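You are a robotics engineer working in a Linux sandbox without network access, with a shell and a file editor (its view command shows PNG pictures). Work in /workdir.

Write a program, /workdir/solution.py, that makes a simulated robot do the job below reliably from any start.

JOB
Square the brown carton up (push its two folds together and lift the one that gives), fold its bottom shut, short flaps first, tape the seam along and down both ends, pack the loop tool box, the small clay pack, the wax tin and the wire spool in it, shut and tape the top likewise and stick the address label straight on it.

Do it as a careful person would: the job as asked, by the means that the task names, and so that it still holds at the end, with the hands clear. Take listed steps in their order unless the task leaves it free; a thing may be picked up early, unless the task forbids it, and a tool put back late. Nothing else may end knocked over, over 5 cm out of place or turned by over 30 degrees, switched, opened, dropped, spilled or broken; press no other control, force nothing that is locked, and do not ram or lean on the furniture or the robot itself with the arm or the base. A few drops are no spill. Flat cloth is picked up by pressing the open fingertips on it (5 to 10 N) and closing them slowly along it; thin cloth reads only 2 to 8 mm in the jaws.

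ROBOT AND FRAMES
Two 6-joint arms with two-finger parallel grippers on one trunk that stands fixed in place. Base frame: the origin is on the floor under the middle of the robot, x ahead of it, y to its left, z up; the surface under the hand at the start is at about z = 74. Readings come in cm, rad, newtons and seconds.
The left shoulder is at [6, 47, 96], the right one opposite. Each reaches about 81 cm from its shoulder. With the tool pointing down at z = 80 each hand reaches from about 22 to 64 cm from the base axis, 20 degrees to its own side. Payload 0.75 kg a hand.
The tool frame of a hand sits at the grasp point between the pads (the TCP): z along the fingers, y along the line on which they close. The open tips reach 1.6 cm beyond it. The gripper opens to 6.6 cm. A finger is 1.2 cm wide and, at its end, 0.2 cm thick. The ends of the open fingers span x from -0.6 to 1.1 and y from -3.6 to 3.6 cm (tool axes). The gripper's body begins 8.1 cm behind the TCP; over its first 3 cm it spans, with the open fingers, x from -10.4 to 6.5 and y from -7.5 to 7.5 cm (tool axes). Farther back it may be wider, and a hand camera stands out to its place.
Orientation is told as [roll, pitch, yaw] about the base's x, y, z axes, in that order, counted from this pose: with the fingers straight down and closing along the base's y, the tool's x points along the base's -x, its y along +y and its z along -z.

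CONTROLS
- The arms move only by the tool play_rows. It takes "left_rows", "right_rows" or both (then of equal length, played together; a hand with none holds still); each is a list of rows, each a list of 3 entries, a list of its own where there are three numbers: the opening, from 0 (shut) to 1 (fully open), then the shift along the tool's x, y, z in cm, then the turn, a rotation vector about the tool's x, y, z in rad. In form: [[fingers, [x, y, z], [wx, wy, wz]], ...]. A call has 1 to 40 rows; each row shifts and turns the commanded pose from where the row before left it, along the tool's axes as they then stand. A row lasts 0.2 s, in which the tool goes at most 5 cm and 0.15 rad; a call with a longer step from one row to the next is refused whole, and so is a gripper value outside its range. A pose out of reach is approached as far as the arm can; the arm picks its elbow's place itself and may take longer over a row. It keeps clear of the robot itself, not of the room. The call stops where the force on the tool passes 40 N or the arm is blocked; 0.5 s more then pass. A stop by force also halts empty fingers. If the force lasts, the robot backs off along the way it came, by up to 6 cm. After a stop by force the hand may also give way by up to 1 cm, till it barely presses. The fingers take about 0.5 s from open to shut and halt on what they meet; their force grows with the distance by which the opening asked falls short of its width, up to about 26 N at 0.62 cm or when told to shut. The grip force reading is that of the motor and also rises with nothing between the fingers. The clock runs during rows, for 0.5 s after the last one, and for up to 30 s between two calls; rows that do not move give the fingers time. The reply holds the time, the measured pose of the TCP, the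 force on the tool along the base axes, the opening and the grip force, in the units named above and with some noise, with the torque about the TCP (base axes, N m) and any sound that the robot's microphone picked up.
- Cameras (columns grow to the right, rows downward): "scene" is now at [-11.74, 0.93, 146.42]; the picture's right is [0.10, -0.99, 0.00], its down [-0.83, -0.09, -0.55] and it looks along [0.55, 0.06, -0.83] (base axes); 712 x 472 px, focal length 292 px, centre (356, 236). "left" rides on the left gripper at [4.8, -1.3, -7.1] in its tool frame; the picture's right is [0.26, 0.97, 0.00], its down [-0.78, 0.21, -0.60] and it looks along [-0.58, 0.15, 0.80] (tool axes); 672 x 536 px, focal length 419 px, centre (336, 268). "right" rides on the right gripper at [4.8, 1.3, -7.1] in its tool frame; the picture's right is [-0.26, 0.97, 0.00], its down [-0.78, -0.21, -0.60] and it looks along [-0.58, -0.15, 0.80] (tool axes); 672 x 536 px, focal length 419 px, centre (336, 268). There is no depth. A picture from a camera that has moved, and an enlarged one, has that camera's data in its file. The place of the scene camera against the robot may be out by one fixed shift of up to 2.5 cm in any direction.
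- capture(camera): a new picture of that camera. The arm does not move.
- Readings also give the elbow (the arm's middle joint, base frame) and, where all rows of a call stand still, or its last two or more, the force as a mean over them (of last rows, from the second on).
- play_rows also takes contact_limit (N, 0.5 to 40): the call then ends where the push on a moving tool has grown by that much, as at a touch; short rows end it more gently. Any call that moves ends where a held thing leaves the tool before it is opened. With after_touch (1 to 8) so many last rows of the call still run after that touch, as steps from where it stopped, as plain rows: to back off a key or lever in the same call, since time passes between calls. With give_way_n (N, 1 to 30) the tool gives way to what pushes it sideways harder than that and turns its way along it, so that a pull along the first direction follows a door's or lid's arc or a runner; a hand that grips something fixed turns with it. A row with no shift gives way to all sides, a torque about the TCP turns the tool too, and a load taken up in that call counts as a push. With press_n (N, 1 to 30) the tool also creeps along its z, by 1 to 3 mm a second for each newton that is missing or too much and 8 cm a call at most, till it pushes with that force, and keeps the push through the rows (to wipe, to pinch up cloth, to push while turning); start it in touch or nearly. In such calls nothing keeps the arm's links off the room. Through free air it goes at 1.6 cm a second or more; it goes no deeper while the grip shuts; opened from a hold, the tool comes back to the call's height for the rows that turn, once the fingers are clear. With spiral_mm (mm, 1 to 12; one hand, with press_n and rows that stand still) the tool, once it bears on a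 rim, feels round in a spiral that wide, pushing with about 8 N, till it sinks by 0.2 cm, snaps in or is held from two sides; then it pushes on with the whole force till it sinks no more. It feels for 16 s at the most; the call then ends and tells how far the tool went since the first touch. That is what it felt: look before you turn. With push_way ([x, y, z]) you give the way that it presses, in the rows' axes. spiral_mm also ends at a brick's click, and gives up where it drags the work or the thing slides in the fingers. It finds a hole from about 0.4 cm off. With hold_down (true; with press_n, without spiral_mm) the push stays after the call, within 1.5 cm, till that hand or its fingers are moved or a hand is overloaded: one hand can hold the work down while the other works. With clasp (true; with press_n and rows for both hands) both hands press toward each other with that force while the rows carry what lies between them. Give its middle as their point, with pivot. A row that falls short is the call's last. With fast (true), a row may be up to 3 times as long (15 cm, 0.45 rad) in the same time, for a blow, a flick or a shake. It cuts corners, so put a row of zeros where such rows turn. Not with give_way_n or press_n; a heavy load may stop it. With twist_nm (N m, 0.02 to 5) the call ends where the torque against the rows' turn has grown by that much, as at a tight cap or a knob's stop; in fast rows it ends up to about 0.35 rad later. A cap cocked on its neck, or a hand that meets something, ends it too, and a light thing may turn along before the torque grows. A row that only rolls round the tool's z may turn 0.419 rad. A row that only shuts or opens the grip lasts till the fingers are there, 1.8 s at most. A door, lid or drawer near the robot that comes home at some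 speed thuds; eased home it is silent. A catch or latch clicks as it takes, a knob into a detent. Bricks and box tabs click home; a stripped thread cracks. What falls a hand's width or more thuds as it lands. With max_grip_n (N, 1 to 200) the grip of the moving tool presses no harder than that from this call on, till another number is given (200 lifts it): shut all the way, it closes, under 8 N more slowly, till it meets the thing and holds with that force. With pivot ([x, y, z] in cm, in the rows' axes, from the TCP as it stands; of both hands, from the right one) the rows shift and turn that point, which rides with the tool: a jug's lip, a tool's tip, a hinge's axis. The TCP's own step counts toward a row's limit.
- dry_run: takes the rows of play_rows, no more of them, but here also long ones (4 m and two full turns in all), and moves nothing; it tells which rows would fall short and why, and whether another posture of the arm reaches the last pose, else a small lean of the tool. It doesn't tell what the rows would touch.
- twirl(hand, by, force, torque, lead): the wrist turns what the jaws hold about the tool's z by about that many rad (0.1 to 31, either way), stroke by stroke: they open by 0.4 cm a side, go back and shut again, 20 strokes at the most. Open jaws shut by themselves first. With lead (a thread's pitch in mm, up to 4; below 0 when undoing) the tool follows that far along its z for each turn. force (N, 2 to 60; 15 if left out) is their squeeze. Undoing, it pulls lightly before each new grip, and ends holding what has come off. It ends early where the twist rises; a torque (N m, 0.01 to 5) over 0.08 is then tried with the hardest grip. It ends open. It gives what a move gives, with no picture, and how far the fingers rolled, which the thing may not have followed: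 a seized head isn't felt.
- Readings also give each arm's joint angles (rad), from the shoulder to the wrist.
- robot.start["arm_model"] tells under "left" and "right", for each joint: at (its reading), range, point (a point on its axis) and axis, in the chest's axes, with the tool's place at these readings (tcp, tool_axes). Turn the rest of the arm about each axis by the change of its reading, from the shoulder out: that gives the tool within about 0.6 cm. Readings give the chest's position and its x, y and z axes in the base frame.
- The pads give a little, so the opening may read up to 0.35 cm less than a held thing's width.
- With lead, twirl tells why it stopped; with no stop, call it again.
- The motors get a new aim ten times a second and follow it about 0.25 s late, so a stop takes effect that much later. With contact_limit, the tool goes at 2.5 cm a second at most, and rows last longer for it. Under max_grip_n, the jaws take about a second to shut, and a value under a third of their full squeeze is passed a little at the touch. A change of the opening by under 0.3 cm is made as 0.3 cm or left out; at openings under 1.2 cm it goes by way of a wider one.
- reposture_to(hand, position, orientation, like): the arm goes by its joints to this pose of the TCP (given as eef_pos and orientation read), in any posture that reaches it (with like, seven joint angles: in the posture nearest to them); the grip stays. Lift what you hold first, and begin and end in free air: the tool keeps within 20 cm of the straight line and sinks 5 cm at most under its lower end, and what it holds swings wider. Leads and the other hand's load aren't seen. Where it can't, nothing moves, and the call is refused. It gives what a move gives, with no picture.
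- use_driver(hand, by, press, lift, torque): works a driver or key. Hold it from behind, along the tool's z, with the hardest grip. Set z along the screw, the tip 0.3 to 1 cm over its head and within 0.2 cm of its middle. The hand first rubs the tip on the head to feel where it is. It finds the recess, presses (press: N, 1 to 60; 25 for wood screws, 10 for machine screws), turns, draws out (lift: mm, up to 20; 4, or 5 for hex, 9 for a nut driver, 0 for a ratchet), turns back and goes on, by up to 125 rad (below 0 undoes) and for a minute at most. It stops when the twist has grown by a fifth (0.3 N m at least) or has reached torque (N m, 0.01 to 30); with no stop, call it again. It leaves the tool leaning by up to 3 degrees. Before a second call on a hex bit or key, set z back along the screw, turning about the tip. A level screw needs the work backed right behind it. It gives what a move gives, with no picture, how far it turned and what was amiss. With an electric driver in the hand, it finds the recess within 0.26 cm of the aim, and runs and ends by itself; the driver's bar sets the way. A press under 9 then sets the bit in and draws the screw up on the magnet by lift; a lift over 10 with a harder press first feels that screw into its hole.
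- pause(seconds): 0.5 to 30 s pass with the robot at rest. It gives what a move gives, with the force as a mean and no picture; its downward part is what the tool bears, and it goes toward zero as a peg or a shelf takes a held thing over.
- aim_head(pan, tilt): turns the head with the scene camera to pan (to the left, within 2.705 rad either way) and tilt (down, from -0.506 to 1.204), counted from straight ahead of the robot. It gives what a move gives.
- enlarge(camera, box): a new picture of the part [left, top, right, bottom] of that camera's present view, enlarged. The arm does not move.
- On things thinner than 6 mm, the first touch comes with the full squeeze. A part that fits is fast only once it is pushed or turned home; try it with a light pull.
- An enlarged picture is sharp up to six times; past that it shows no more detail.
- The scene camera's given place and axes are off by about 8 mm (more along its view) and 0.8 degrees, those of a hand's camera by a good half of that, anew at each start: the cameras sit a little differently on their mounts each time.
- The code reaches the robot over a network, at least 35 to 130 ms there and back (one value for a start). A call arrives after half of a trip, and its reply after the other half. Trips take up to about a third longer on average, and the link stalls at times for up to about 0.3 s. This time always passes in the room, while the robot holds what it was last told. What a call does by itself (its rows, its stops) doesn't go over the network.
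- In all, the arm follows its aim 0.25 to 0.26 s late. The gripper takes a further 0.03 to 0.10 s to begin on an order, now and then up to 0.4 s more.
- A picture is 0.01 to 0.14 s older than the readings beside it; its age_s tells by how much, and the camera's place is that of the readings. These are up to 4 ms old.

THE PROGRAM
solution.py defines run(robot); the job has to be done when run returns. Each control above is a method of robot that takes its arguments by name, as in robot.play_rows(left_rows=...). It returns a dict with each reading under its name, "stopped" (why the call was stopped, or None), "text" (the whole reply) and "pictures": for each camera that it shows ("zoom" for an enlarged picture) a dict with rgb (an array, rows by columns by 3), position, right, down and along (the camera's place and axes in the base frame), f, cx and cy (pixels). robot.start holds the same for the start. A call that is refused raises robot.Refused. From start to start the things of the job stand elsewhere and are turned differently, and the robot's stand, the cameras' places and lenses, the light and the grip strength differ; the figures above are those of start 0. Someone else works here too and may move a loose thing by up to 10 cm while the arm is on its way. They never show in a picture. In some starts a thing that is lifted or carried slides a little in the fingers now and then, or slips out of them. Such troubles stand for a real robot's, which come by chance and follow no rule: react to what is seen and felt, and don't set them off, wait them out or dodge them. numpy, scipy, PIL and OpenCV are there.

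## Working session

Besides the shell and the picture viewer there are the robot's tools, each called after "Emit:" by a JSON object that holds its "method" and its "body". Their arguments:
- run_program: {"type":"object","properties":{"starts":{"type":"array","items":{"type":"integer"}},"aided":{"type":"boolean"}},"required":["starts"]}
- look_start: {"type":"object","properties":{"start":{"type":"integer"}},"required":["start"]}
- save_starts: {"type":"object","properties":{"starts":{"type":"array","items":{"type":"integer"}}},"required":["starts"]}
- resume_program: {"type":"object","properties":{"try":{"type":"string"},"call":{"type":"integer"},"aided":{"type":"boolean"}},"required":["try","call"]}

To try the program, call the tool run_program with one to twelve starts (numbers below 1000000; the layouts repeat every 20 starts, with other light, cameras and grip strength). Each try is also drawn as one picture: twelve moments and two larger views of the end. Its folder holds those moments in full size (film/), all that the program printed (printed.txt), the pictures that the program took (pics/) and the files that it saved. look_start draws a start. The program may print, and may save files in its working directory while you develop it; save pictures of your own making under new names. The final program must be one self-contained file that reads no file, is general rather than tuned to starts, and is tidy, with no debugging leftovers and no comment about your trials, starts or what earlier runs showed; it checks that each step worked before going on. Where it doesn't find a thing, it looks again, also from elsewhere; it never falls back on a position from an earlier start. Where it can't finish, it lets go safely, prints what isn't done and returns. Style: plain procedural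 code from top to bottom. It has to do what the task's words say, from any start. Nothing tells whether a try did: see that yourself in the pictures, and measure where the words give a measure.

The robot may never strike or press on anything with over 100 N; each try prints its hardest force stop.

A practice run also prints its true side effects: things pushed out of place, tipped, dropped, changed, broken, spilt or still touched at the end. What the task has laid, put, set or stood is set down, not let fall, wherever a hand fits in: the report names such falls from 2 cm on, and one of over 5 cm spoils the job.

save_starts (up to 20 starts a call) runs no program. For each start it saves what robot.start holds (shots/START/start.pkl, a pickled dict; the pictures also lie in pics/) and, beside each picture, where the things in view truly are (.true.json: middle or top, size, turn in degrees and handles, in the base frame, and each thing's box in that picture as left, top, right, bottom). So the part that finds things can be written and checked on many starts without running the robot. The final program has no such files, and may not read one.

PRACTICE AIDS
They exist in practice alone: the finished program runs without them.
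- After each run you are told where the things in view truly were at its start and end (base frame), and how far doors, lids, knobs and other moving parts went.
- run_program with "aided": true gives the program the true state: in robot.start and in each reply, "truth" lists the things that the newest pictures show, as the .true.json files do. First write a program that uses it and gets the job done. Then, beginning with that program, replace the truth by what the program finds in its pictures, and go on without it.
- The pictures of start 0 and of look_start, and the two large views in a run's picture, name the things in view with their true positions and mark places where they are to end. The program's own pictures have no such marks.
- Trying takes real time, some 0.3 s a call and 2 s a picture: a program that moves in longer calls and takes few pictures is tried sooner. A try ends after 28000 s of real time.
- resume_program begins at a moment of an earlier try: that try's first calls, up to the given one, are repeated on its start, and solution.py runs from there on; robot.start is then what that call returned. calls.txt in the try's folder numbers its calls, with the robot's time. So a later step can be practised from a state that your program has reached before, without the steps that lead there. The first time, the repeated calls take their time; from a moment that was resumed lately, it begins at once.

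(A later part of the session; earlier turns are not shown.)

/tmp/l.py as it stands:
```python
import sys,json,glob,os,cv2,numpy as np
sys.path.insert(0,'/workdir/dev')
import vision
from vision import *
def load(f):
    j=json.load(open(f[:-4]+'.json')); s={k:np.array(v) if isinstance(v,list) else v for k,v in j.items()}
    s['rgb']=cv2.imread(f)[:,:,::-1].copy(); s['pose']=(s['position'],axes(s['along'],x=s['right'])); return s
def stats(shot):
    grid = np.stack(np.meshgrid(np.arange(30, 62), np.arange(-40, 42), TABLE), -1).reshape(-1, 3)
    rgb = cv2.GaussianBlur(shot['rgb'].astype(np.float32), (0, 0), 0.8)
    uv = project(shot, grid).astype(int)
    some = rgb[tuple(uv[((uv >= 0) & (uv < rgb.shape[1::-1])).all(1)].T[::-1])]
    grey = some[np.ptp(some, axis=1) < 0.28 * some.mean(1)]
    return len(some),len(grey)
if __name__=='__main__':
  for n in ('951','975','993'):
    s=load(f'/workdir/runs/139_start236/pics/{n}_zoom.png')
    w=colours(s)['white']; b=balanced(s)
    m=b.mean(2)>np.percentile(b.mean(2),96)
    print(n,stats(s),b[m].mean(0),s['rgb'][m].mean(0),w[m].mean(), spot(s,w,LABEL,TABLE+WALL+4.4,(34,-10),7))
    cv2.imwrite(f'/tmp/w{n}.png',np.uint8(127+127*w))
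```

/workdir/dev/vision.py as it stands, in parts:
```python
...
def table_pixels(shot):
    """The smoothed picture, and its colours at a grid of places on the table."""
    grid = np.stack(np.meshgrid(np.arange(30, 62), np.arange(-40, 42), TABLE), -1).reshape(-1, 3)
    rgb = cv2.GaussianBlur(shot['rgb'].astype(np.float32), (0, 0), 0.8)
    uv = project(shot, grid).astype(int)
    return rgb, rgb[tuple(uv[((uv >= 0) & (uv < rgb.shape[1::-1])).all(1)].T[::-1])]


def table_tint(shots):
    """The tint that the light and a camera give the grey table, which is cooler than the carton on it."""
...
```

```bash
cd /workdir; python3 - <<'E'
L=[l.split() for l in open('runs/139_start237/calls.txt') if l[0].isdigit()]
for i in range(1,len(L)-1):
    if L[i][3]=='reposture_to' and L[i+1][3]=='reposture_to' and L[i-1][3]!='reposture_to' and L[i-3][3]!='reposture_to':
        print(' '.join(f'{x[0]}:{x[1]}:{x[3][:4]}' for x in L[max(0,i-9):i+1]))
E
ls runs/139_start237/pics/*.png | xargs -n1 basename | sort -n | awk -F_ '$1>380' | tr '\n' ' ' | sed 's/.png//g' | cut -c1-3000
```

```text
333:685.8:play 334:687.4:play 335:688.9:play 336:693.5:play 337:696.1:play 338:697.9:play 339:699.8:play 340:700.8:paus 341:700.9:capt 342:701.7:repo
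345:706.9:play 346:709.0:play 347:712.2:play 348:713.2:paus 349:713.3:capt 350:715.5:play 351:720.3:play 352:721.7:play 353:723.4:play 354:724.2:repo
351:720.3:play 352:721.7:play 353:723.4:play 354:724.2:repo 355:725.0:repo 356:726.2:play 357:727.3:play 358:728.7:play 359:731.7:play 360:732.5:repo
459:896.3:paus 460:896.4:capt 461:898.0:play 462:899.6:play 463:901.1:play 464:902.8:play 465:904.0:play 466:907.5:play 467:911.4:play 468:912.1:repo
476:926.1:play 477:928.3:play 478:931.5:play 479:932.6:paus 480:932.6:capt 481:934.8:play 482:939.6:play 483:941.0:play 484:942.8:play 485:943.5:repo
482:939.6:play 483:941.0:play 484:942.8:play 485:943.5:repo 486:944.3:repo 487:945.5:play 488:946.7:play 489:948.0:play 490:950.8:play 491:951.6:repo
1100:2095.8:paus 1101:2095.9:capt 1102:2097.5:play 1103:2099.1:play 1104:2100.6:play 1105:2102.2:play 1106:2103.4:play 1107:2107.0:play 1108:2110.1:play 1109:2110.9:repo
1114:2121.4:play 1115:2123.5:play 1116:2126.3:play 1117:2127.4:paus 1118:2127.4:capt 1119:2129.7:play 1120:2134.5:play 1121:2135.9:play 1122:2137.6:play 1123:2138.4:repo
1120:2134.5:play 1121:2135.9:play 1122:2137.6:play 1123:2138.4:repo 1124:2139.2:repo 1125:2140.4:play 1126:2141.6:play 1127:2142.9:play 1128:2145.9:play 1129:2146.7:repo
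386_right 395_right 417_zoom 418_zoom 421_left 425_right 429_zoom 432_right 436_zoom 445_zoom 448_right 458_right 470_right 510_right 531_right 552_zoom 553_zoom 557_left 561_right 565_zoom 568_right 572_zoom 586_zoom 593_zoom 596_right 608_right 621_right 632_right 685_right 704_right 711_zoom 712_zoom 715_left 720_right 724_zoom 727_right 731_zoom 739_zoom 742_right 754_right 761_right 786_right 805_right 812_zoom 813_zoom 816_left 820_right 824_zoom 827_right 831_zoom 834_zoom 848_zoom 851_zoom 867_zoom 870_zoom 873_zoom 893_zoom 896_zoom 897_zoom 901_left 907_left 925_left 928_zoom 929_zoom 933_left 938_left 952_left 955_zoom 956_zoom 960_left 965_left 983_left 986_zoom 987_zoom 991_left 998_left 1012_left 1015_zoom 1033_zoom 1048_zoom 1051_zoom 1075_zoom 1092_zoom 1095_zoom 1098_right 1102_zoom 1108_zoom 1111_right 1122_right 1134_right 1145_right 1167_right 1185_right 1206_zoom 1207_zoom 1210_left 1214_right 1218_zoom 1221_right 1225_zoom 1233_zoom 1236_right 1248_right 1256_right 1277_right 1295_right 1302_zoom 1303_zoom 1306_left 1310_right 1314_zoom 1315_zoom 1318_zoom 1323_left 1333_zoom 1347_zoom 1350_zoom 1351_zoom 1366_zoom 1367_zoom 1370_zoom 1373_right 
```

```bash
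cd /workdir; python3 build.py sol_v4.py; diff sol_v3.py sol_v4.py
```

```text
unused ['run'] twice set() lines 2255 longest 140
368c368
<     shot['pose'] = camera_pose(camera, shot)
---
>     shot.update(camera=camera, pose=camera_pose(camera, shot))
451,452c451,452
< def balanced(shot):
<     """The picture in units of the grey table's colour."""
---
> def table_pixels(shot):
>     """The smoothed picture, and its colours at a grid of places on the table."""
456,457c456,471
<     some = rgb[tuple(uv[((uv >= 0) & (uv < rgb.shape[1::-1])).all(1)].T[::-1])]
<     grey = some[np.ptp(some, axis=1) < 0.28 * some.mean(1)]
---
>     return rgb, rgb[tuple(uv[((uv >= 0) & (uv < rgb.shape[1::-1])).all(1)].T[::-1])]
> 
> 
> def table_tint(shots):
>     """The tint that the light and a camera give the grey table, which is cooler than the carton on it."""
>     some = np.vstack([table_pixels(shot)[1] for shot in shots])
>     lit = some[some.mean(1) > 25]
>     tints = lit / lit.mean(1, keepdims=True)
>     warmth = tints[:, 0] - tints[:, 2]
>     return np.median(tints[warmth < np.percentile(warmth, 15) + 0.2], axis=0)
> 
> 
> def balanced(shot):
>     """The picture in units of the grey table's colour."""
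>     rgb, some = table_pixels(shot)
>     grey = some[np.ptp(some / S[shot['camera']]['tint'], axis=1) < 0.2 * some.mean(1)]
641c655
<         S[camera].update(errors[camera])
---
>         S[camera].update(errors[camera], tint=table_tint([shot for name, shot in views if name == camera]))
2032c2046
<     return share > 0.025
---
>     return share > 0.035
```

Emit:
{"method": "save_starts", "body": {"starts": [240,241,242,243,244,245,246,247,248,249,250,251,252,253,254,255,256,257,258,259]}}

```text
shots/240: start.pkl, pics/000_scene.true.json, pics/000_right.true.json, pics/000_left.true.json
shots/241: start.pkl, pics/000_scene.true.json, pics/000_right.true.json, pics/000_left.true.json
shots/242: start.pkl, pics/000_scene.true.json, pics/000_right.true.json, pics/000_left.true.json
shots/243: start.pkl, pics/000_scene.true.json, pics/000_right.true.json, pics/000_left.true.json
shots/244: start.pkl, pics/000_scene.true.json, pics/000_right.true.json, pics/000_left.true.json
shots/245: start.pkl, pics/000_scene.true.json, pics/000_right.true.json, pics/000_left.true.json
shots/246: start.pkl, pics/000_scene.true.json, pics/000_right.true.json, pics/000_left.true.json
shots/247: start.pkl, pics/000_scene.true.json, pics/000_right.true.json, pics/000_left.true.json
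shots/248: start.pkl, pics/000_scene.true.json, pics/000_right.true.json, pics/000_left.true.json
shots/249: start.pkl, pics/000_scene.true.json, pics/000_right.true.json, pics/000_left.true.json
shots/250: start.pkl, pics/000_scene.true.json, pics/000_right.true.json, pics/000_left.true.json
shots/251: start.pkl, pics/000_scene.true.json, pics/000_right.true.json, pics/000_left.true.json
shots/252: start.pkl, pics/000_scene.true.json, pics/000_right.true.json, pics/000_left.true.json
shots/253: start.pkl, pics/000_scene.true.json, pics/000_right.true.json, pics/000_left.true.json
shots/254: start.pkl, pics/000_scene.true.json, pics/000_right.true.json, pics/000_left.true.json
shots/255: start.pkl, pics/000_scene.true.json, pics/000_right.true.json, pics/000_left.true.json
shots/256: start.pkl, pics/000_scene.true.json, pics/000_right.true.json, pics/000_left.true.json
shots/257: start.pkl, pics/000_scene.true.json, pics/000_right.true.json, pics/000_left.true.json
shots/258: start.pkl, pics/000_scene.true.json, pics/000_right.true.json, pics/000_left.true.json
shots/259: start.pkl, pics/000_scene.true.json, pics/000_right.true.json, pics/000_left.true.json
```

Emit:
{"method": "save_starts", "body": {"starts": [260,261,262,263,264,265,266,267,268,269,270,271,272,273,274,275,276,277,278,279]}}

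```text
shots/260: start.pkl, pics/000_scene.true.json, pics/000_right.true.json, pics/000_left.true.json
shots/261: start.pkl, pics/000_scene.true.json, pics/000_right.true.json, pics/000_left.true.json
shots/262: start.pkl, pics/000_scene.true.json, pics/000_right.true.json, pics/000_left.true.json
shots/263: start.pkl, pics/000_scene.true.json, pics/000_right.true.json, pics/000_left.true.json
shots/264: start.pkl, pics/000_scene.true.json, pics/000_right.true.json, pics/000_left.true.json
shots/265: start.pkl, pics/000_scene.true.json, pics/000_right.true.json, pics/000_left.true.json
shots/266: start.pkl, pics/000_scene.true.json, pics/000_right.true.json, pics/000_left.true.json
shots/267: start.pkl, pics/000_scene.true.json, pics/000_right.true.json, pics/000_left.true.json
shots/268: start.pkl, pics/000_scene.true.json, pics/000_right.true.json, pics/000_left.true.json
shots/269: start.pkl, pics/000_scene.true.json, pics/000_right.true.json, pics/000_left.true.json
shots/270: start.pkl, pics/000_scene.true.json, pics/000_right.true.json, pics/000_left.true.json
shots/271: start.pkl, pics/000_scene.true.json, pics/000_right.true.json, pics/000_left.true.json
shots/272: start.pkl, pics/000_scene.true.json, pics/000_right.true.json, pics/000_left.true.json
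shots/273: start.pkl, pics/000_scene.true.json, pics/000_right.true.json, pics/000_left.true.json
shots/274: start.pkl, pics/000_scene.true.json, pics/000_right.true.json, pics/000_left.true.json
shots/275: start.pkl, pics/000_scene.true.json, pics/000_right.true.json, pics/000_left.true.json
shots/276: start.pkl, pics/000_scene.true.json, pics/000_right.true.json, pics/000_left.true.json
shots/277: start.pkl, pics/000_scene.true.json, pics/000_right.true.json, pics/000_left.true.json
shots/278: start.pkl, pics/000_scene.true.json, pics/000_right.true.json, pics/000_left.true.json
shots/279: start.pkl, pics/000_scene.true.json, pics/000_right.true.json, pics/000_left.true.json
```

```bash
cd /workdir; cp sol_v4.py solution.py; cat > /tmp/l8.py <<'E'
exec(open('/tmp/l.py').read().split("if __name__")[0])
rows=[]
for st in range(240,280):
    s=load(f'/workdir/shots/{st}/pics/000_scene.png'); t=table_tint([s]); some=table_pixels(s)[1]
    g=some[np.ptp(some/t,axis=1)<.2*some.mean(1)]
    rows.append((t[0]-t[2],st,t[1],np.percentile(g.mean(1),72)))
print(' | '.join('%.2f st%d g%.2f L%.0f'%r for r in sorted(rows)))
E
python3 /tmp/l8.py
```

```text
-0.05 st279 g1.02 L57 | -0.04 st244 g0.99 L68 | -0.04 st271 g1.02 L66 | -0.01 st272 g0.99 L87 | -0.00 st260 g0.99 L68 | 0.00 st276 g1.01 L78 | 0.01 st264 g1.01 L68 | 0.05 st256 g1.01 L83 | 0.05 st270 g0.99 L81 | 0.06 st262 g0.99 L72 | 0.07 st250 g1.01 L68 | 0.07 st249 g1.02 L66 | 0.07 st259 g1.00 L78 | 0.08 st243 g1.02 L55 | 0.09 st277 g1.02 L66 | 0.09 st240 g1.01 L80 | 0.10 st273 g1.01 L67 | 0.10 st255 g1.03 L85 | 0.11 st261 g1.00 L77 | 0.11 st246 g1.01 L67 | 0.11 st274 g1.01 L64 | 0.11 st267 g0.99 L77 | 0.13 st268 g0.98 L81 | 0.13 st253 g1.02 L53 | 0.13 st269 g1.02 L68 | 0.14 st251 g1.02 L54 | 0.14 st265 g1.03 L90 | 0.15 st254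 g1.00 L57 | 0.16 st266 g1.00 L71 | 0.16 st263 g1.03 L71 | 0.16 st252 g1.02 L58 | 0.17 st258 g1.03 L90 | 0.18 st275 g1.01 L62 | 0.20 st247 g1.00 L66 | 0.21 st257 g1.01 L82 | 0.23 st245 g1.01 L62 | 0.23 st241 g1.00 L73 | 0.26 st242 g1.00 L85 | 0.29 st248 g1.00 L60 | 0.32 st278 g1.01 L73
```

Emit:
{"method": "run_program", "body": {"starts": [236,242,244,247,248,249,251,253,255,272,278,279], "aided": false}}

```text
start 236: the program ran to its end; ended at 1653 s after 828 calls; force stops 0; side effects: none; picture: runs/142_start236/film.png
truly, at the start (base frame, cm): loop tool box middle [35.3, 19.6, 75.2], turned -62.0 degrees; brown carton inside top [52.4, -10.9, 81.8], turned -141.0 degrees; small clay pack middle [34.8, 6.3, 75.6], turned -125.0 degrees; wax tin middle [56.8, 24.6, 75.3], turned -112.0 degrees; wire spool middle [32.6, 32.6, 75.7], turned 42.0 degrees; address label middle [47.0, 12.8, 81.5], turned -105.0 degrees; brown carton back bottom flap middle [37.9, -16.8, 75.1], turned to 0.0 degrees (shut 90.0, open 0.0); lid middle [46.0, 42.5, 84.6], turned -90.0 degrees; brown carton back wall middle [43.3, -23.6, 75.1], turned to 178.0 degrees (shut 90.0, open 0.0); brown carton front bottom flap middle [49.6, -7.5, 74.2], turned to 0.0 degrees (shut 90.0, open 0.0); brown carton left bottom flap middle [52.6, -5.6, 74.8], turned to 0.0 degrees (shut 90.0, open 0.0); label feeder middle [49.5, 12.1, 77.7], turned -105.0 degrees; shellac tub middle [46.0, 42.5, 79.4], turned -90.0 degrees; brown carton left wall middle [57.7, -12.0, 74.8], turned to 2.0 degrees (shut 90.0, open 0.0); brown carton back top flap middle [48.7, -30.3, 75.1], turned to 0.0 degrees (shut 90.0, open 0.0); brown carton front top flap middle [60.4, -20.9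, 74.2], turned to 0.0 degrees (shut 90.0, open 0.0)
truly, at the end (base frame, cm): brown carton middle [40.8, -7.5, 79.0], turned -76.0 degrees; address label middle [30.4, -10.9, 84.0], turned -165.0 degrees; lid middle [46.0, 42.5, 84.6], turned -90.0 degrees; lid middle [46.0, -72.0, 84.6], turned -90.0 degrees; shellac tub middle [46.0, 42.5, 79.4], turned -90.0 degrees; clay slip tub middle [46.0, -72.0, 79.4], turned -90.0 degrees; red tape gun middle [48.6, -48.2, 76.9], turned 6.0 degrees
truly, parts that move: brown carton back bottom flap turns from 90 (shut) to 0 (open) degrees: 0 at the start, -25.3 to 90.5 on the way, 90 at the end; brown carton back wall turns from 90 (shut) to 0 (open) degrees: 178 at the start, 45 to 178 on the way, 92.6 at the end; brown carton front bottom flap turns from 90 (shut) to 0 (open) degrees: 0 at the start, -26.5 to 90.5 on the way, 90 at the end; brown carton left bottom flap turns from 90 (shut) to 0 (open) degrees: 0 at the start, -1.1 to 160.1 on the way, 89.7 at the end; brown carton left wall turns from 90 (shut) to 0 (open) degrees: 2 at the start, 2 to 135 on the way, 87.4 at the end; brown carton back top flap turns from 90 (shut) to 0 (open) degrees: 0 at the start, -44.9 to 90.6 on the way, 90.5 at the end; brown carton front top flap turns from 90 (shut) to 0 (open) degrees: 0 at the start, -42.2 to 90.6 on the way, 90.5 at the end; brown carton right bottom flap turns from 90 (shut) to 0 (open) degrees: -0 at the start, -0 to 168.1 on the way, 89.7 at the end
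While trying to make room: the clay pack has been moved
The carton is packed, taped and labelled.

start 242: the program ran to its end; ended at 2116 s after 1077 calls; force stops 1, the hardest at 43 N; side effects: none; picture: runs/142_start242/film.png
truly, at the start (base frame, cm): brown carton middle [50.0, -13.1, 74.2], turned -114.0 degrees; loop tool box middle [50.3, 21.0, 75.2], turned 1.0 degrees; brown carton inside top [46.1, -11.4, 81.8], turned -114.0 degrees; small clay pack middle [46.2, 11.0, 75.6], turned 69.0 degrees; wax tin middle [44.5, 29.7, 75.3], turned -152.0 degrees; wire spool middle [63.4, 33.4, 75.7], turned -176.0 degrees; address label middle [63.4, 15.1, 81.5], turned -78.0 degrees; brown carton back bottom flap middle [36.0, -23.3, 75.1], turned to 0.0 degrees (shut 90.0, open 0.0); brown carton front bottom flap middle [42.1, -9.6, 74.2], turned to 0.0 degrees (shut 90.0, open 0.0); brown carton left bottom flap middle [43.9, -6.5, 74.8], turned to 0.0 degrees (shut 90.0, open 0.0); brown carton back wall middle [43.9, -26.8, 75.1], turned to 178.0 degrees (shut 90.0, open 0.0); lid middle [51.0, 42.5, 84.6], turned -90.0 degrees; brown carton left wall middle [51.4, -9.9, 74.8], turned to 2.0 degrees (shut 90.0, open 0.0); shellac tub middle [51.0, 42.5, 79.4], turned -90.0 degrees; label feeder middle [66.0, 15.7, 77.7], turned -78.0 degrees; brown carton back top flap middle [51.8, -30.3, 75.1], turned to 0.0 degrees (shut 90.0, open 0.0)
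truly, at the end (base frame, cm): brown carton middle [43.8, -8.7, 79.0], turned -77.0 degrees; address label middle [33.0, -11.3, 84.0], turned -167.0 degrees; lid middle [51.0, 42.5, 84.6], turned -90.0 degrees; lid middle [51.0, -72.7, 84.6], turned -88.0 degrees; shellac tub middle [51.0, 42.5, 79.4], turned -90.0 degrees; clay slip tub middle [51.0, -72.7, 79.4], turned -88.0 degrees
truly, parts that move: brown carton back bottom flap turns from 90 (shut) to 0 (open) degrees: 0 at the start, -25.2 to 91.3 on the way, 90 at the end; brown carton front bottom flap turns from 90 (shut) to 0 (open) degrees: 0 at the start, -25.1 to 91.1 on the way, 90 at the end; brown carton left bottom flap turns from 90 (shut) to 0 (open) degrees: 0 at the start, 0 to 159.2 on the way, 89.7 at the end; brown carton back wall turns from 90 (shut) to 0 (open) degrees: 178 at the start, 45 to 178 on the way, 90.5 at the end; brown carton left wall turns from 90 (shut) to 0 (open) degrees: 2 at the start, 2 to 135 on the way, 89.5 at the end; brown carton back top flap turns from 90 (shut) to 0 (open) degrees: 0 at the start, -41.3 to 91 on the way, 90.8 at the end; brown carton front top flap turns from 90 (shut) to 0 (open) degrees: 0 at the start, -39.3 to 90.8 on the way, 90.8 at the end; brown carton left top flap turns from 90 (shut) to 0 (open) degrees: 0 at the start, 0 to 163.9 on the way, 98.9 at the end
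While trying to tape the bottom: the tape gun has slid in the jaws
While trying to tape the bottom: stopped in row 4 (right hand): the force on the tool passed its limit at 43 N (the readings are from after the stop); the commanded pose is now the measured one
The carton is packed, taped and labelled.

start 244: the program ran to its end; ended at 1840 s after 949 calls; force stops 0; side effects: none; picture: runs/142_start244/film.png
truly, at the start (base frame, cm): brown carton middle [36.7, -13.4, 74.2], turned -68.0 degrees; loop tool box middle [40.3, 20.0, 75.2], turned 6.0 degrees; brown carton inside top [32.8, -15.0, 81.8], turned -68.0 degrees; small clay pack middle [42.4, 32.2, 75.6], turned -3.0 degrees; wax tin middle [33.5, 11.7, 75.3], turned 110.0 degrees; wire spool middle [32.1, 27.7, 75.7], turned 2.0 degrees; address label middle [58.5, 19.2, 81.5], turned -104.0 degrees; lid middle [46.0, 42.5, 84.6], turned -90.0 degrees; shellac tub middle [46.0, 42.5, 79.4], turned -90.0 degrees; brown carton left bottom flap middle [27.8, -13.3, 74.8], turned to 0.0 degrees (shut 90.0, open 0.0); label feeder middle [61.0, 18.6, 77.7], turned -104.0 degrees; brown carton front bottom flap middle [28.7, -16.7, 74.2], turned to 0.0 degrees (shut 90.0, open 0.0); brown carton left wall middle [35.4, -10.2, 74.8], turned to 2.0 degrees (shut 90.0, open 0.0); brown carton left top flap middle [43.0, -7.1, 74.8], turned to 0.0 degrees (shut 90.0, open 0.0); brown carton front top flap middle [44.7, -10.2, 74.2], turned to 0.0 degrees (shut 90.0, open 0.0); brown carton back bottom flap middle [34.4, -30.6, 75.1], turned to 0.0 degrees (shut 90.0, open 0.0)
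truly, at the end (base frame, cm): brown carton middle [40.9, -8.6, 79.0], turned -76.0 degrees; address label middle [29.9, -11.5, 84.0], turned -167.0 degrees; lid middle [46.0, 42.5, 84.6], turned -90.0 degrees; lid middle [46.1, -72.9, 84.6], turned -92.0 degrees; shellac tub middle [46.0, 42.5, 79.4], turned -90.0 degrees; clay slip tub middle [46.1, -72.9, 79.4], turned -92.0 degrees; red tape gun middle [47.8, -47.8, 76.9], turned 0.0 degrees
truly, parts that move: brown carton left bottom flap turns from 90 (shut) to 0 (open) degrees: 0 at the start, -0.7 to 163 on the way, 89.7 at the end; brown carton front bottom flap turns from 90 (shut) to 0 (open) degrees: 0 at the start, -25.1 to 90.6 on the way, 90 at the end; brown carton left wall turns from 90 (shut) to 0 (open) degrees: 2 at the start, 2 to 135 on the way, 87.4 at the end; brown carton left top flap turns from 90 (shut) to 0 (open) degrees: 0 at the start, 0 to 164.2 on the way, 99.8 at the end; brown carton front top flap turns from 90 (shut) to 0 (open) degrees: 0 at the start, -39.3 to 90.5 on the way, 90.4 at the end; brown carton back bottom flap turns from 90 (shut) to 0 (open) degrees: 0 at the start, -25.6 to 90.5 on the way, 90 at the end; brown carton back wall turns from 90 (shut) to 0 (open) degrees: 178 at the start, 45 to 178 on the way, 92.6 at the end; brown carton back top flap turns from 90 (shut) to 0 (open) degrees: 0 at the start, -46.9 to 90.4 on the way, 90.2 at the end
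While trying to make room: the clay pack has been moved
While trying to tape the bottom: the tape gun is not in the right hand
While trying to tape the top: the tape gun is not in the right hand
The carton is packed, taped and labelled.

start 247: the program ran to its end; ended at 1613 s after 819 calls; force stops 0; side effects: none; picture: runs/142_start247/film.png
truly, at the start (base frame, cm): brown carton middle [40.6, -8.0, 74.2], turned -65.0 degrees; loop tool box middle [40.3, 17.1, 75.2], turned -104.0 degrees; brown carton inside top [36.8, -9.8, 81.8], turned -65.0 degrees; small clay pack middle [50.1, 35.8, 75.6], turned -172.0 degrees; wax tin middle [29.6, 9.2, 75.3], turned 97.0 degrees; wire spool middle [30.0, 25.2, 75.7], turned -90.0 degrees; address label middle [53.6, 18.5, 81.5], turned -54.0 degrees; brown carton left bottom flap middle [31.7, -8.3, 74.8], turned to 0.0 degrees (shut 90.0, open 0.0); brown carton front bottom flap middle [32.8, -11.7, 74.2], turned to 0.0 degrees (shut 90.0, open 0.0); brown carton left wall middle [39.1, -4.9, 74.8], turned to 2.0 degrees (shut 90.0, open 0.0); brown carton back bottom flap middle [39.1, -25.3, 75.1], turned to 0.0 degrees (shut 90.0, open 0.0); brown carton left top flap middle [46.6, -1.4, 74.8], turned to 0.0 degrees (shut 90.0, open 0.0); brown carton back wall middle [46.9, -21.6, 75.1], turned to 178.0 degrees (shut 90.0, open 0.0); brown carton front top flap middle [48.4, -4.4, 74.2], turned to 0.0 degrees (shut 90.0, open 0.0); brown carton back top flap middle [54.7, -18.0, 75.1], turned to 0.0 degrees (shut 90.0, open 0.0); label feeder middle [55.7, 20.1, 77.7], turned -54.0 degrees
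truly, at the end (base frame, cm): brown carton middle [40.4, -8.0, 79.0], turned -76.0 degrees; address label middle [29.8, -9.6, 84.0], turned -167.0 degrees; lid middle [41.0, 47.5, 84.6], turned -90.0 degrees; lid middle [41.0, -67.0, 84.6], turned -90.0 degrees; shellac tub middle [41.0, 47.5, 79.4], turned -90.0 degrees; clay slip tub middle [41.0, -67.0, 79.4], turned -90.0 degrees; red tape gun middle [43.6, -43.0, 76.9], turned 6.0 degrees
truly, parts that move: brown carton left bottom flap turns from 90 (shut) to 0 (open) degrees: 0 at the start, -0.8 to 172 on the way, 89.7 at the end; brown carton front bottom flap turns from 90 (shut) to 0 (open) degrees: 0 at the start, -24.6 to 90.5 on the way, 90 at the end; brown carton left wall turns from 90 (shut) to 0 (open) degrees: 2 at the start, 2 to 135 on the way, 87.5 at the end; brown carton back bottom flap turns from 90 (shut) to 0 (open) degrees: 0 at the start, -22.5 to 90.5 on the way, 90 at the end; brown carton left top flap turns from 90 (shut) to 0 (open) degrees: 0 at the start, 0 to 165.6 on the way, 100.5 at the end; brown carton back wall turns from 90 (shut) to 0 (open) degrees: 178 at the start, 45 to 178 on the way, 92.5 at the end; brown carton front top flap turns from 90 (shut) to 0 (open) degrees: 0 at the start, -39.1 to 90.6 on the way, 90.5 at the end; brown carton back top flap turns from 90 (shut) to 0 (open) degrees: 0 at the start, -42.4 to 90.6 on the way, 90.5 at the end
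The carton is packed, taped and labelled.

start 248: the program ran to its end; ended at 1705 s after 837 calls; force stops 0; side effects: none; picture: runs/142_start248/film.png
truly, at the start (base frame, cm): brown carton middle [40.3, -16.3, 74.2], turned -86.0 degrees; loop tool box middle [48.5, 5.4, 75.2], turned 103.0 degrees; brown carton inside top [36.1, -16.6, 81.8], turned -86.0 degrees; small clay pack middle [30.3, 6.2, 75.6], turned -55.0 degrees; wax tin middle [55.2, 26.5, 75.3], turned -163.0 degrees; wire spool middle [44.1, 20.2, 75.7], turned -122.0 degrees; address label middle [57.2, 7.3, 81.5], turned -95.0 degrees; brown carton left bottom flap middle [31.8, -13.4, 74.8], turned to 0.0 degrees (shut 90.0, open 0.0); brown carton front bottom flap middle [31.7, -16.9, 74.2], turned to 0.0 degrees (shut 90.0, open 0.0); brown carton left wall middle [40.1, -12.8, 74.8], turned to 2.0 degrees (shut 90.0, open 0.0); brown carton left top flap middle [48.3, -12.2, 74.8], turned to 0.0 degrees (shut 90.0, open 0.0); brown carton back bottom flap middle [32.9, -31.9, 75.1], turned to 0.0 degrees (shut 90.0, open 0.0); brown carton front top flap middle [48.9, -15.6, 74.2], turned to 0.0 degrees (shut 90.0, open 0.0); brown carton back wall middle [41.5, -31.2, 75.1], turned to 178.0 degrees (shut 90.0, open 0.0); brown carton back top flap middle [50.1, -30.6, 75.1], turned to 0.0 degrees (shut 90.0, open 0.0); lid middle [41.0, 37.5, 84.6], turned -90.0 degrees
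truly, at the end (base frame, cm): brown carton middle [40.8, -8.7, 79.0], turned -76.0 degrees; address label middle [29.5, -10.7, 84.0], turned -166.0 degrees; lid middle [41.0, 37.5, 84.6], turned -90.0 degrees; lid middle [41.0, -77.0, 84.6], turned -90.0 degrees; shellac tub middle [41.0, 37.5, 79.4], turned -90.0 degrees; red tape gun middle [43.9, -52.9, 76.9], turned 6.0 degrees; clay slip tub middle [41.0, -77.0, 79.4], turned -90.0 degrees
truly, parts that move: brown carton left bottom flap turns from 90 (shut) to 0 (open) degrees: 0 at the start, 0 to 163.4 on the way, 89.7 at the end; brown carton front bottom flap turns from 90 (shut) to 0 (open) degrees: 0 at the start, -24.3 to 91.2 on the way, 90 at the end; brown carton left wall turns from 90 (shut) to 0 (open) degrees: 2 at the start, 2 to 135 on the way, 89.8 at the end; brown carton left top flap turns from 90 (shut) to 0 (open) degrees: 0 at the start, 0 to 163.2 on the way, 99 at the end; brown carton back bottom flap turns from 90 (shut) to 0 (open) degrees: 0 at the start, -25.1 to 91.1 on the way, 90 at the end; brown carton front top flap turns from 90 (shut) to 0 (open) degrees: 0 at the start, -38.3 to 90.9 on the way, 90.7 at the end; brown carton back wall turns from 90 (shut) to 0 (open) degrees: 178 at the start, 45 to 178 on the way, 90.2 at the end; brown carton back top flap turns from 90 (shut) to 0 (open) degrees: 0 at the start, -39.4 to 90.9 on the way, 90.8 at the end
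The carton is packed, taped and labelled.

start 249: the program ran to its end; ended at 1998 s after 1032 calls; force stops 0; side effects: none; picture: runs/142_start249/film.png
truly, at the start (base frame, cm): brown carton middle [37.6, -11.7, 74.2], turned -76.0 degrees; loop tool box middle [33.8, 10.9, 75.2], turned 12.0 degrees; brown carton inside top [33.6, -12.7, 81.8], turned -76.0 degrees; small clay pack middle [58.3, 37.4, 75.6], turned -20.0 degrees; wax tin middle [38.6, 20.4, 75.3], turned 109.0 degrees; wire spool middle [34.5, 31.1, 75.7], turned 176.0 degrees; address label middle [49.4, 16.7, 81.5], turned -65.0 degrees; label feeder middle [51.8, 17.8, 77.7], turned -65.0 degrees; lid middle [41.0, 47.5, 84.6], turned -90.0 degrees; brown carton left bottom flap middle [28.8, -10.2, 74.8], turned to 0.0 degrees (shut 90.0, open 0.0); brown carton left wall middle [36.8, -8.3, 74.8], turned to 2.0 degrees (shut 90.0, open 0.0); brown carton front bottom flap middle [29.3, -13.7, 74.2], turned to 0.0 degrees (shut 90.0, open 0.0); shellac tub middle [41.0, 47.5, 79.4], turned -90.0 degrees; brown carton left top flap middle [44.8, -6.3, 74.8], turned to 0.0 degrees (shut 90.0, open 0.0); brown carton front top flap middle [46.0, -9.6, 74.2], turned to 0.0 degrees (shut 90.0, open 0.0); brown carton back bottom flap middle [32.8, -28.3, 75.1], turned to 0.0 degrees (shut 90.0, open 0.0)
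truly, at the end (base frame, cm): brown carton middle [41.0, -8.6, 79.0], turned -76.0 degrees; address label middle [30.4, -11.1, 84.0], turned -167.0 degrees; lid middle [41.0, 47.5, 84.6], turned -90.0 degrees; lid middle [41.0, -67.0, 84.6], turned -90.0 degrees; shellac tub middle [41.0, 47.5, 79.4], turned -90.0 degrees; clay slip tub middle [41.0, -67.0, 79.4], turned -90.0 degrees; red tape gun middle [42.8, -43.2, 76.9], turned 6.0 degrees
truly, parts that move: brown carton left bottom flap turns from 90 (shut) to 0 (open) degrees: 0 at the start, 0 to 165.9 on the way, 89.7 at the end; brown carton left wall turns from 90 (shut) to 0 (open) degrees: 2 at the start, 2 to 135 on the way, 88 at the end; brown carton front bottom flap turns from 90 (shut) to 0 (open) degrees: 0 at the start, -23 to 90.7 on the way, 90 at the end; brown carton left top flap turns from 90 (shut) to 0 (open) degrees: 0 at the start, -0.1 to 165.7 on the way, 99.5 at the end; brown carton front top flap turns from 90 (shut) to 0 (open) degrees: 0 at the start, -43.3 to 90.6 on the way, 90.5 at the end; brown carton back bottom flap turns from 90 (shut) to 0 (open) degrees: 0 at the start, -25.4 to 90.8 on the way, 90 at the end; brown carton back wall turns from 90 (shut) to 0 (open) degrees: 178 at the start, 45 to 178 on the way, 92 at the end; brown carton back top flap turns from 90 (shut) to 0 (open) degrees: 0 at the start, -42.5 to 90.7 on the way, 90.5 at the end
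While trying to tape the bottom: the tape gun has slid in the jaws
While trying to tape the bottom: the tape gun has slid in the jaws
While trying to tape the top: the tape gun has slid in the jaws
The carton is packed, taped and labelled.

start 251: the program ran to its end; ended at 1672 s after 824 calls; force stops 0; side effects: none; picture: runs/142_start251/film.png
truly, at the start (base frame, cm): brown carton middle [41.9, -7.4, 74.2], turned -70.0 degrees; loop tool box middle [61.0, 6.2, 75.2], turned 21.0 degrees; brown carton inside top [37.9, -8.8, 81.8], turned -70.0 degrees; small clay pack middle [39.3, 14.4, 75.6], turned 167.0 degrees; wax tin middle [47.5, 24.2, 75.3], turned 33.0 degrees; wire spool middle [41.5, 35.9, 75.7], turned -100.0 degrees; address label middle [64.5, 23.0, 81.5], turned -105.0 degrees; brown carton left bottom flap middle [32.9, -6.8, 74.8], turned to 0.0 degrees (shut 90.0, open 0.0); brown carton front bottom flap middle [33.7, -10.3, 74.2], turned to 0.0 degrees (shut 90.0, open 0.0); brown carton left wall middle [40.7, -4.1, 74.8], turned to 2.0 degrees (shut 90.0, open 0.0); brown carton back bottom flap middle [38.7, -24.4, 75.1], turned to 0.0 degrees (shut 90.0, open 0.0); brown carton left top flap middle [48.4, -1.3, 74.8], turned to 0.0 degrees (shut 90.0, open 0.0); brown carton front top flap middle [50.0, -4.5, 74.2], turned to 0.0 degrees (shut 90.0, open 0.0); brown carton back wall middle [46.9, -21.5, 75.1], turned to 178.0 degrees (shut 90.0, open 0.0); brown carton back top flap middle [55.0, -18.6, 75.1], turned to 0.0 degrees (shut 90.0, open 0.0); lid middle [51.0, 47.5, 84.6], turned -90.0 degrees
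truly, at the end (base frame, cm): brown carton middle [44.2, -8.7, 79.0], turned -76.0 degrees; address label middle [33.4, -12.1, 84.0], turned -166.0 degrees; lid middle [51.0, 47.5, 84.6], turned -90.0 degrees; lid middle [51.0, -67.0, 84.6], turned -90.0 degrees; shellac tub middle [51.0, 47.5, 79.4], turned -90.0 degrees; clay slip tub middle [51.0, -67.0, 79.4], turned -90.0 degrees
truly, parts that move: brown carton left bottom flap turns from 90 (shut) to 0 (open) degrees: 0 at the start, -1.3 to 167.5 on the way, 89.7 at the end; brown carton front bottom flap turns from 90 (shut) to 0 (open) degrees: 0 at the start, -26.3 to 90.7 on the way, 90 at the end; brown carton left wall turns from 90 (shut) to 0 (open) degrees: 2 at the start, 2 to 135 on the way, 87.4 at the end; brown carton back bottom flap turns from 90 (shut) to 0 (open) degrees: 0 at the start, -25.4 to 90.6 on the way, 90 at the end; brown carton left top flap turns from 90 (shut) to 0 (open) degrees: 0 at the start, 0 to 162.8 on the way, 98.8 at the end; brown carton front top flap turns from 90 (shut) to 0 (open) degrees: 0 at the start, -37.5 to 90.5 on the way, 90.4 at the end; brown carton back wall turns from 90 (shut) to 0 (open) degrees: 178 at the start, 45 to 178 on the way, 92.6 at the end; brown carton back top flap turns from 90 (shut) to 0 (open) degrees: 0 at the start, -42 to 90.6 on the way, 90.4 at the end
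While trying to pack the wire spool: the wire spool has been moved
The carton is packed, taped and labelled.

start 253: the program ran to its end; ended at 1620 s after 781 calls; force stops 0; side effects: none; picture: runs/142_start253/film.png
truly, at the start (base frame, cm): brown carton middle [42.2, -6.5, 74.2], turned -59.0 degrees; loop tool box middle [55.9, 34.5, 75.2], turned 171.0 degrees; brown carton inside top [38.6, -8.6, 81.8], turned -59.0 degrees; small clay pack middle [44.7, 14.4, 75.6], turned 60.0 degrees; wax tin middle [33.1, 19.7, 75.3], turned -53.0 degrees; wire spool middle [32.7, 39.3, 75.7], turned 145.0 degrees; address label middle [60.5, 21.2, 81.5], turned -94.0 degrees; brown carton left bottom flap middle [33.3, -7.7, 74.8], turned to 0.0 degrees (shut 90.0, open 0.0); brown carton left wall middle [40.4, -3.5, 74.8], turned to 2.0 degrees (shut 90.0, open 0.0); brown carton front bottom flap middle [34.8, -10.9, 74.2], turned to 0.0 degrees (shut 90.0, open 0.0); brown carton left top flap middle [47.5, 0.7, 74.8], turned to 0.0 degrees (shut 90.0, open 0.0); brown carton front top flap middle [49.6, -2.1, 74.2], turned to 0.0 degrees (shut 90.0, open 0.0); brown carton back bottom flap middle [42.4, -23.8, 75.1], turned to 0.0 degrees (shut 90.0, open 0.0); brown carton back wall middle [49.8, -19.4, 75.1], turned to 178.0 degrees (shut 90.0, open 0.0); brown carton back top flap middle [57.3, -15.0, 75.1], turned to 0.0 degrees (shut 90.0, open 0.0); lid middle [46.0, 47.5, 84.6], turned -90.0 degrees
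truly, at the end (base frame, cm): brown carton middle [40.9, -8.6, 79.0], turned -77.0 degrees; address label middle [30.6, -11.5, 84.0], turned -167.0 degrees; lid middle [46.0, 47.5, 84.6], turned -90.0 degrees; lid middle [46.0, -67.0, 84.6], turned -90.0 degrees; shellac tub middle [46.0, 47.5, 79.4], turned -90.0 degrees; clay slip tub middle [46.0, -67.0, 79.4], turned -90.0 degrees; red tape gun middle [48.3, -43.2, 76.9], turned 8.0 degrees
truly, parts that move: brown carton left bottom flap turns from 90 (shut) to 0 (open) degrees: 0 at the start, -1 to 155.7 on the way, 89.7 at the end; brown carton left wall turns from 90 (shut) to 0 (open) degrees: 2 at the start, 2 to 135 on the way, 87.7 at the end; brown carton front bottom flap turns from 90 (shut) to 0 (open) degrees: 0 at the start, -24.5 to 90.4 on the way, 90 at the end; brown carton left top flap turns from 90 (shut) to 0 (open) degrees: 0 at the start, -0.6 to 161.1 on the way, 94 at the end; brown carton front top flap turns from 90 (shut) to 0 (open) degrees: 0 at the start, -42.4 to 90.4 on the way, 90.3 at the end; brown carton back bottom flap turns from 90 (shut) to 0 (open) degrees: 0 at the start, -22.9 to 90.5 on the way, 90 at the end; brown carton back wall turns from 90 (shut) to 0 (open) degrees: 178 at the start, 45 to 178 on the way, 92.3 at the end; brown carton back top flap turns from 90 (shut) to 0 (open) degrees: 0 at the start, -43.3 to 90.4 on the way, 90.2 at the end
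While trying to square the carton up: the fold has not given
The carton is packed, taped and labelled.

start 255: the program ran to its end; ended at 1879 s after 945 calls; force stops 0; side effects: kit tub tipped; kit tub on the floor; kit tub/cap on the floor; kit tub was pushed out of place; picture: runs/142_start255/film.png
truly, at the start (base frame, cm): brown carton middle [44.6, -11.6, 74.2], turned -93.0 degrees; loop tool box middle [38.7, 16.7, 75.2], turned -25.0 degrees; brown carton inside top [40.3, -11.4, 81.8], turned -93.0 degrees; small clay pack middle [34.4, 29.3, 75.6], turned -71.0 degrees; wax tin middle [49.8, 26.8, 75.3], turned -18.0 degrees; wire spool middle [38.2, 7.1, 75.7], turned -124.0 degrees; address label middle [55.6, 11.8, 81.5], turned -96.0 degrees; brown carton left bottom flap middle [36.5, -7.7, 74.8], turned to 0.0 degrees (shut 90.0, open 0.0); brown carton front bottom flap middle [35.9, -11.2, 74.2], turned to 0.0 degrees (shut 90.0, open 0.0); brown carton left wall middle [44.7, -8.1, 74.8], turned to 2.0 degrees (shut 90.0, open 0.0); brown carton back bottom flap middle [35.2, -26.1, 75.1], turned to 0.0 degrees (shut 90.0, open 0.0); brown carton back wall middle [43.9, -26.5, 75.1], turned to 178.0 degrees (shut 90.0, open 0.0); lid middle [41.0, 42.5, 84.6], turned -90.0 degrees; brown carton left top flap middle [52.9, -8.4, 74.8], turned to 0.0 degrees (shut 90.0, open 0.0); brown carton front top flap middle [53.2, -12.0, 74.2], turned to 0.0 degrees (shut 90.0, open 0.0); brown carton back top flap middle [52.5, -26.9, 75.1], turned to 0.0 degrees (shut 90.0, open 0.0)
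truly, at the end (base frame, cm): brown carton middle [39.9, -8.1, 79.0], turned -76.0 degrees; address label middle [29.5, -11.2, 84.0], turned -165.0 degrees; lid middle [41.0, 42.5, 84.6], turned -90.0 degrees; shellac tub middle [41.0, 42.5, 79.4], turned -90.0 degrees; red tape gun middle [42.6, -48.2, 76.9], turned 6.0 degrees
truly, parts that move: brown carton left bottom flap turns from 90 (shut) to 0 (open) degrees: 0 at the start, 0 to 165.3 on the way, 89.7 at the end; brown carton front bottom flap turns from 90 (shut) to 0 (open) degrees: 0 at the start, -25.8 to 90.6 on the way, 90 at the end; brown carton left wall turns from 90 (shut) to 0 (open) degrees: 2 at the start, 2 to 135 on the way, 87.4 at the end; brown carton back bottom flap turns from 90 (shut) to 0 (open) degrees: 0 at the start, -25.1 to 90.7 on the way, 90 at the end; brown carton back wall turns from 90 (shut) to 0 (open) degrees: 178 at the start, 45 to 178 on the way, 92.6 at the end; brown carton left top flap turns from 90 (shut) to 0 (open) degrees: 0 at the start, 0 to 163 on the way, 98.4 at the end; brown carton front top flap turns from 90 (shut) to 0 (open) degrees: 0 at the start, -43 to 90.5 on the way, 90.4 at the end; brown carton back top flap turns from 90 (shut) to 0 (open) degrees: 0 at the start, -42.5 to 90.6 on the way, 90.4 at the end
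While trying to tape the bottom: the tape gun is not in the right hand
While trying to leave the tape gun lying in its place: stopped in row 6 (right hand): the arm was blocked; the commanded pose is now the measured one
While trying to pack the loop tool box: the loop tool box has been moved
While trying to tape the top: the tape gun has slid in the jaws
The carton is packed, taped and labelled.

start 272: the program ran to its end; ended at 1589 s after 773 calls; force stops 0; side effects: none; picture: runs/142_start272/film.png
truly, at the start (base frame, cm): brown carton middle [46.8, -9.1, 74.2], turned -77.0 degrees; loop tool box middle [45.8, 16.2, 75.2], turned 32.0 degrees; brown carton inside top [42.7, -10.0, 81.8], turned -77.0 degrees; small clay pack middle [32.6, 15.7, 75.6], turned 1.0 degrees; wax tin middle [33.3, 30.4, 75.3], turned -177.0 degrees; wire spool middle [54.8, 31.3, 75.7], turned -152.0 degrees; address label middle [59.9, 14.1, 81.5], turned -76.0 degrees; lid middle [46.0, 47.5, 84.6], turned -90.0 degrees; shellac tub middle [46.0, 47.5, 79.4], turned -90.0 degrees; label feeder middle [62.4, 14.8, 77.7], turned -76.0 degrees; brown carton left bottom flap middle [38.0, -7.5, 74.8], turned to 0.0 degrees (shut 90.0, open 0.0); brown carton front bottom flap middle [38.4, -11.0, 74.2], turned to 0.0 degrees (shut 90.0, open 0.0); brown carton left wall middle [46.0, -5.7, 74.8], turned to 2.0 degrees (shut 90.0, open 0.0); brown carton back bottom flap middle [41.7, -25.6, 75.1], turned to 0.0 degrees (shut 90.0, open 0.0); brown carton left top flap middle [54.1, -3.9, 74.8], turned to 0.0 degrees (shut 90.0, open 0.0); brown carton front top flap middle [55.2, -7.2, 74.2], turned to 0.0 degrees (shut 90.0, open 0.0)
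truly, at the end (base frame, cm): brown carton middle [40.9, -8.2, 79.0], turned -76.0 degrees; address label middle [30.2, -10.9, 84.0], turned -166.0 degrees; lid middle [46.0, 47.5, 84.6], turned -90.0 degrees; lid middle [46.0, -67.0, 84.6], turned -90.0 degrees; shellac tub middle [46.0, 47.5, 79.4], turned -90.0 degrees; clay slip tub middle [46.0, -67.0, 79.4], turned -90.0 degrees; red tape gun middle [48.6, -43.5, 76.9], turned 6.0 degrees
truly, parts that move: brown carton left bottom flap turns from 90 (shut) to 0 (open) degrees: 0 at the start, 0 to 163.5 on the way, 89.7 at the end; brown carton front bottom flap turns from 90 (shut) to 0 (open) degrees: 0 at the start, -25.4 to 90.7 on the way, 90 at the end; brown carton left wall turns from 90 (shut) to 0 (open) degrees: 2 at the start, 2 to 135 on the way, 87.7 at the end; brown carton back bottom flap turns from 90 (shut) to 0 (open) degrees: 0 at the start, -25.4 to 90.6 on the way, 90 at the end; brown carton left top flap turns from 90 (shut) to 0 (open) degrees: 0 at the start, 0 to 145.1 on the way, 90.5 at the end; brown carton front top flap turns from 90 (shut) to 0 (open) degrees: 0 at the start, -38.9 to 90.4 on the way, 90.3 at the end; brown carton back wall turns from 90 (shut) to 0 (open) degrees: 178 at the start, 45 to 178 on the way, 92.3 at the end; brown carton back top flap turns from 90 (shut) to 0 (open) degrees: 0 at the start, -43.6 to 90.6 on the way, 90.4 at the end
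The carton is packed, taped and labelled.

start 278: the program ran to its end; ended at 1787 s after 873 calls; force stops 0; side effects: none; picture: runs/142_start278/film.png
truly, at the start (base frame, cm): brown carton middle [41.4, -12.7, 74.2], turned -88.0 degrees; loop tool box middle [44.2, 18.0, 75.2], turned 78.0 degrees; brown carton inside top [37.2, -12.9, 81.8], turned -88.0 degrees; small clay pack middle [33.1, 5.4, 75.6], turned -74.0 degrees; wax tin middle [33.5, 16.5, 75.3], turned -65.0 degrees; wire spool middle [61.2, 26.8, 75.7], turned -144.0 degrees; address label middle [60.3, 8.8, 81.5], turned -62.0 degrees; lid middle [46.0, 42.5, 84.6], turned -90.0 degrees; brown carton left bottom flap middle [33.0, -9.5, 74.8], turned to 0.0 degrees (shut 90.0, open 0.0); shellac tub middle [46.0, 42.5, 79.4], turned -90.0 degrees; brown carton front bottom flap middle [32.7, -13.1, 74.2], turned to 0.0 degrees (shut 90.0, open 0.0); brown carton left wall middle [41.2, -9.2, 74.8], turned to 2.0 degrees (shut 90.0, open 0.0); brown carton back bottom flap middle [33.3, -28.0, 75.1], turned to 0.0 degrees (shut 90.0, open 0.0); label feeder middle [62.6, 10.0, 77.7], turned -62.0 degrees; brown carton left top flap middle [49.5, -8.9, 74.8], turned to 0.0 degrees (shut 90.0, open 0.0); brown carton back wall middle [41.9, -27.7, 75.1], turned to 178.0 degrees (shut 90.0, open 0.0)
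truly, at the end (base frame, cm): brown carton middle [40.8, -8.0, 79.0], turned -76.0 degrees; address label middle [30.0, -10.0, 84.0], turned -165.0 degrees; lid middle [46.0, 42.5, 84.6], turned -90.0 degrees; lid middle [46.0, -72.0, 84.6], turned -90.0 degrees; shellac tub middle [46.0, 42.5, 79.4], turned -90.0 degrees; clay slip tub middle [46.0, -72.0, 79.4], turned -90.0 degrees; red tape gun middle [48.7, -48.3, 76.9], turned 7.0 degrees
truly, parts that move: brown carton left bottom flap turns from 90 (shut) to 0 (open) degrees: 0 at the start, -1.3 to 162.4 on the way, 89.7 at the end; brown carton front bottom flap turns from 90 (shut) to 0 (open) degrees: 0 at the start, -26.5 to 90.6 on the way, 90 at the end; brown carton left wall turns from 90 (shut) to 0 (open) degrees: 2 at the start, 2 to 135 on the way, 87.4 at the end; brown carton back bottom flap turns from 90 (shut) to 0 (open) degrees: 0 at the start, -26.6 to 90.6 on the way, 90 at the end; brown carton left top flap turns from 90 (shut) to 0 (open) degrees: 0 at the start, 0 to 164.4 on the way, 98.4 at the end; brown carton back wall turns from 90 (shut) to 0 (open) degrees: 178 at the start, 45 to 178 on the way, 92.6 at the end; brown carton front top flap turns from 90 (shut) to 0 (open) degrees: 0 at the start, -38.2 to 90.5 on the way, 90.5 at the end; brown carton right bottom flap turns from 90 (shut) to 0 (open) degrees: -0 at the start, -0 to 168.6 on the way, 89.7 at the end
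While trying to fold the bottom's short flaps: the carton is not as it should be
While trying to pack the clay pack: the clay pack has been moved
The carton is packed, taped and labelled.

start 279: the program ran to its end; ended at 1886 s after 923 calls; force stops 0; side effects: none; picture: runs/142_start279/film.png
truly, at the start (base frame, cm): loop tool box middle [62.6, 32.0, 75.2], turned 79.0 degrees; brown carton inside top [44.1, -5.1, 81.8], turned -126.0 degrees; small clay pack middle [45.7, 31.7, 75.6], turned 161.0 degrees; wax tin middle [28.1, 27.8, 75.3], turned 97.0 degrees; wire spool middle [31.7, 13.7, 75.7], turned 171.0 degrees; address label middle [53.5, 15.0, 81.5], turned -76.0 degrees; brown carton back bottom flap middle [31.7, -14.6, 75.1], turned to 0.0 degrees (shut 90.0, open 0.0); brown carton front bottom flap middle [40.5, -2.5, 74.2], turned to 0.0 degrees (shut 90.0, open 0.0); brown carton left bottom flap middle [42.9, 0.1, 74.8], turned to 0.0 degrees (shut 90.0, open 0.0); brown carton back wall middle [38.7, -19.7, 75.1], turned to 178.0 degrees (shut 90.0, open 0.0); brown carton left wall middle [49.6, -4.7, 74.8], turned to 2.0 degrees (shut 90.0, open 0.0); brown carton back top flap middle [45.7, -24.8, 75.1], turned to 0.0 degrees (shut 90.0, open 0.0); brown carton front top flap middle [54.5, -12.7, 74.2], turned to 0.0 degrees (shut 90.0, open 0.0); brown carton left top flap middle [56.3, -9.6, 74.8], turned to 0.0 degrees (shut 90.0, open 0.0); label feeder middle [56.0, 15.7, 77.7], turned -76.0 degrees; lid middle [41.0, 47.5, 84.6], turned -90.0 degrees
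truly, at the end (base frame, cm): brown carton middle [41.3, -8.5, 79.0], turned -76.0 degrees; address label middle [30.5, -11.1, 84.0], turned -167.0 degrees; lid middle [41.0, 47.5, 84.6], turned -90.0 degrees; lid middle [41.0, -67.0, 84.6], turned -90.0 degrees; shellac tub middle [41.0, 47.5, 79.4], turned -90.0 degrees; clay slip tub middle [41.0, -67.0, 79.4], turned -90.0 degrees; red tape gun middle [43.4, -43.3, 76.9], turned 7.0 degrees
truly, parts that move: brown carton back bottom flap turns from 90 (shut) to 0 (open) degrees: 0 at the start, -23.7 to 90.6 on the way, 90 at the end; brown carton front bottom flap turns from 90 (shut) to 0 (open) degrees: 0 at the start, -25.1 to 90.8 on the way, 90 at the end; brown carton left bottom flap turns from 90 (shut) to 0 (open) degrees: 0 at the start, -1.4 to 165.6 on the way, 89.7 at the end; brown carton back wall turns from 90 (shut) to 0 (open) degrees: 178 at the start, 45 to 178 on the way, 91.7 at the end; brown carton left wall turns from 90 (shut) to 0 (open) degrees: 2 at the start, 2 to 135 on the way, 88.3 at the end; brown carton back top flap turns from 90 (shut) to 0 (open) degrees: 0 at the start, -41.6 to 90.4 on the way, 90.2 at the end; brown carton front top flap turns from 90 (shut) to 0 (open) degrees: 0 at the start, -41.3 to 90.3 on the way, 90.3 at the end; brown carton left top flap turns from 90 (shut) to 0 (open) degrees: 0 at the start, 0 to 165.4 on the way, 97.6 at the end
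The carton is packed, taped and labelled.
```

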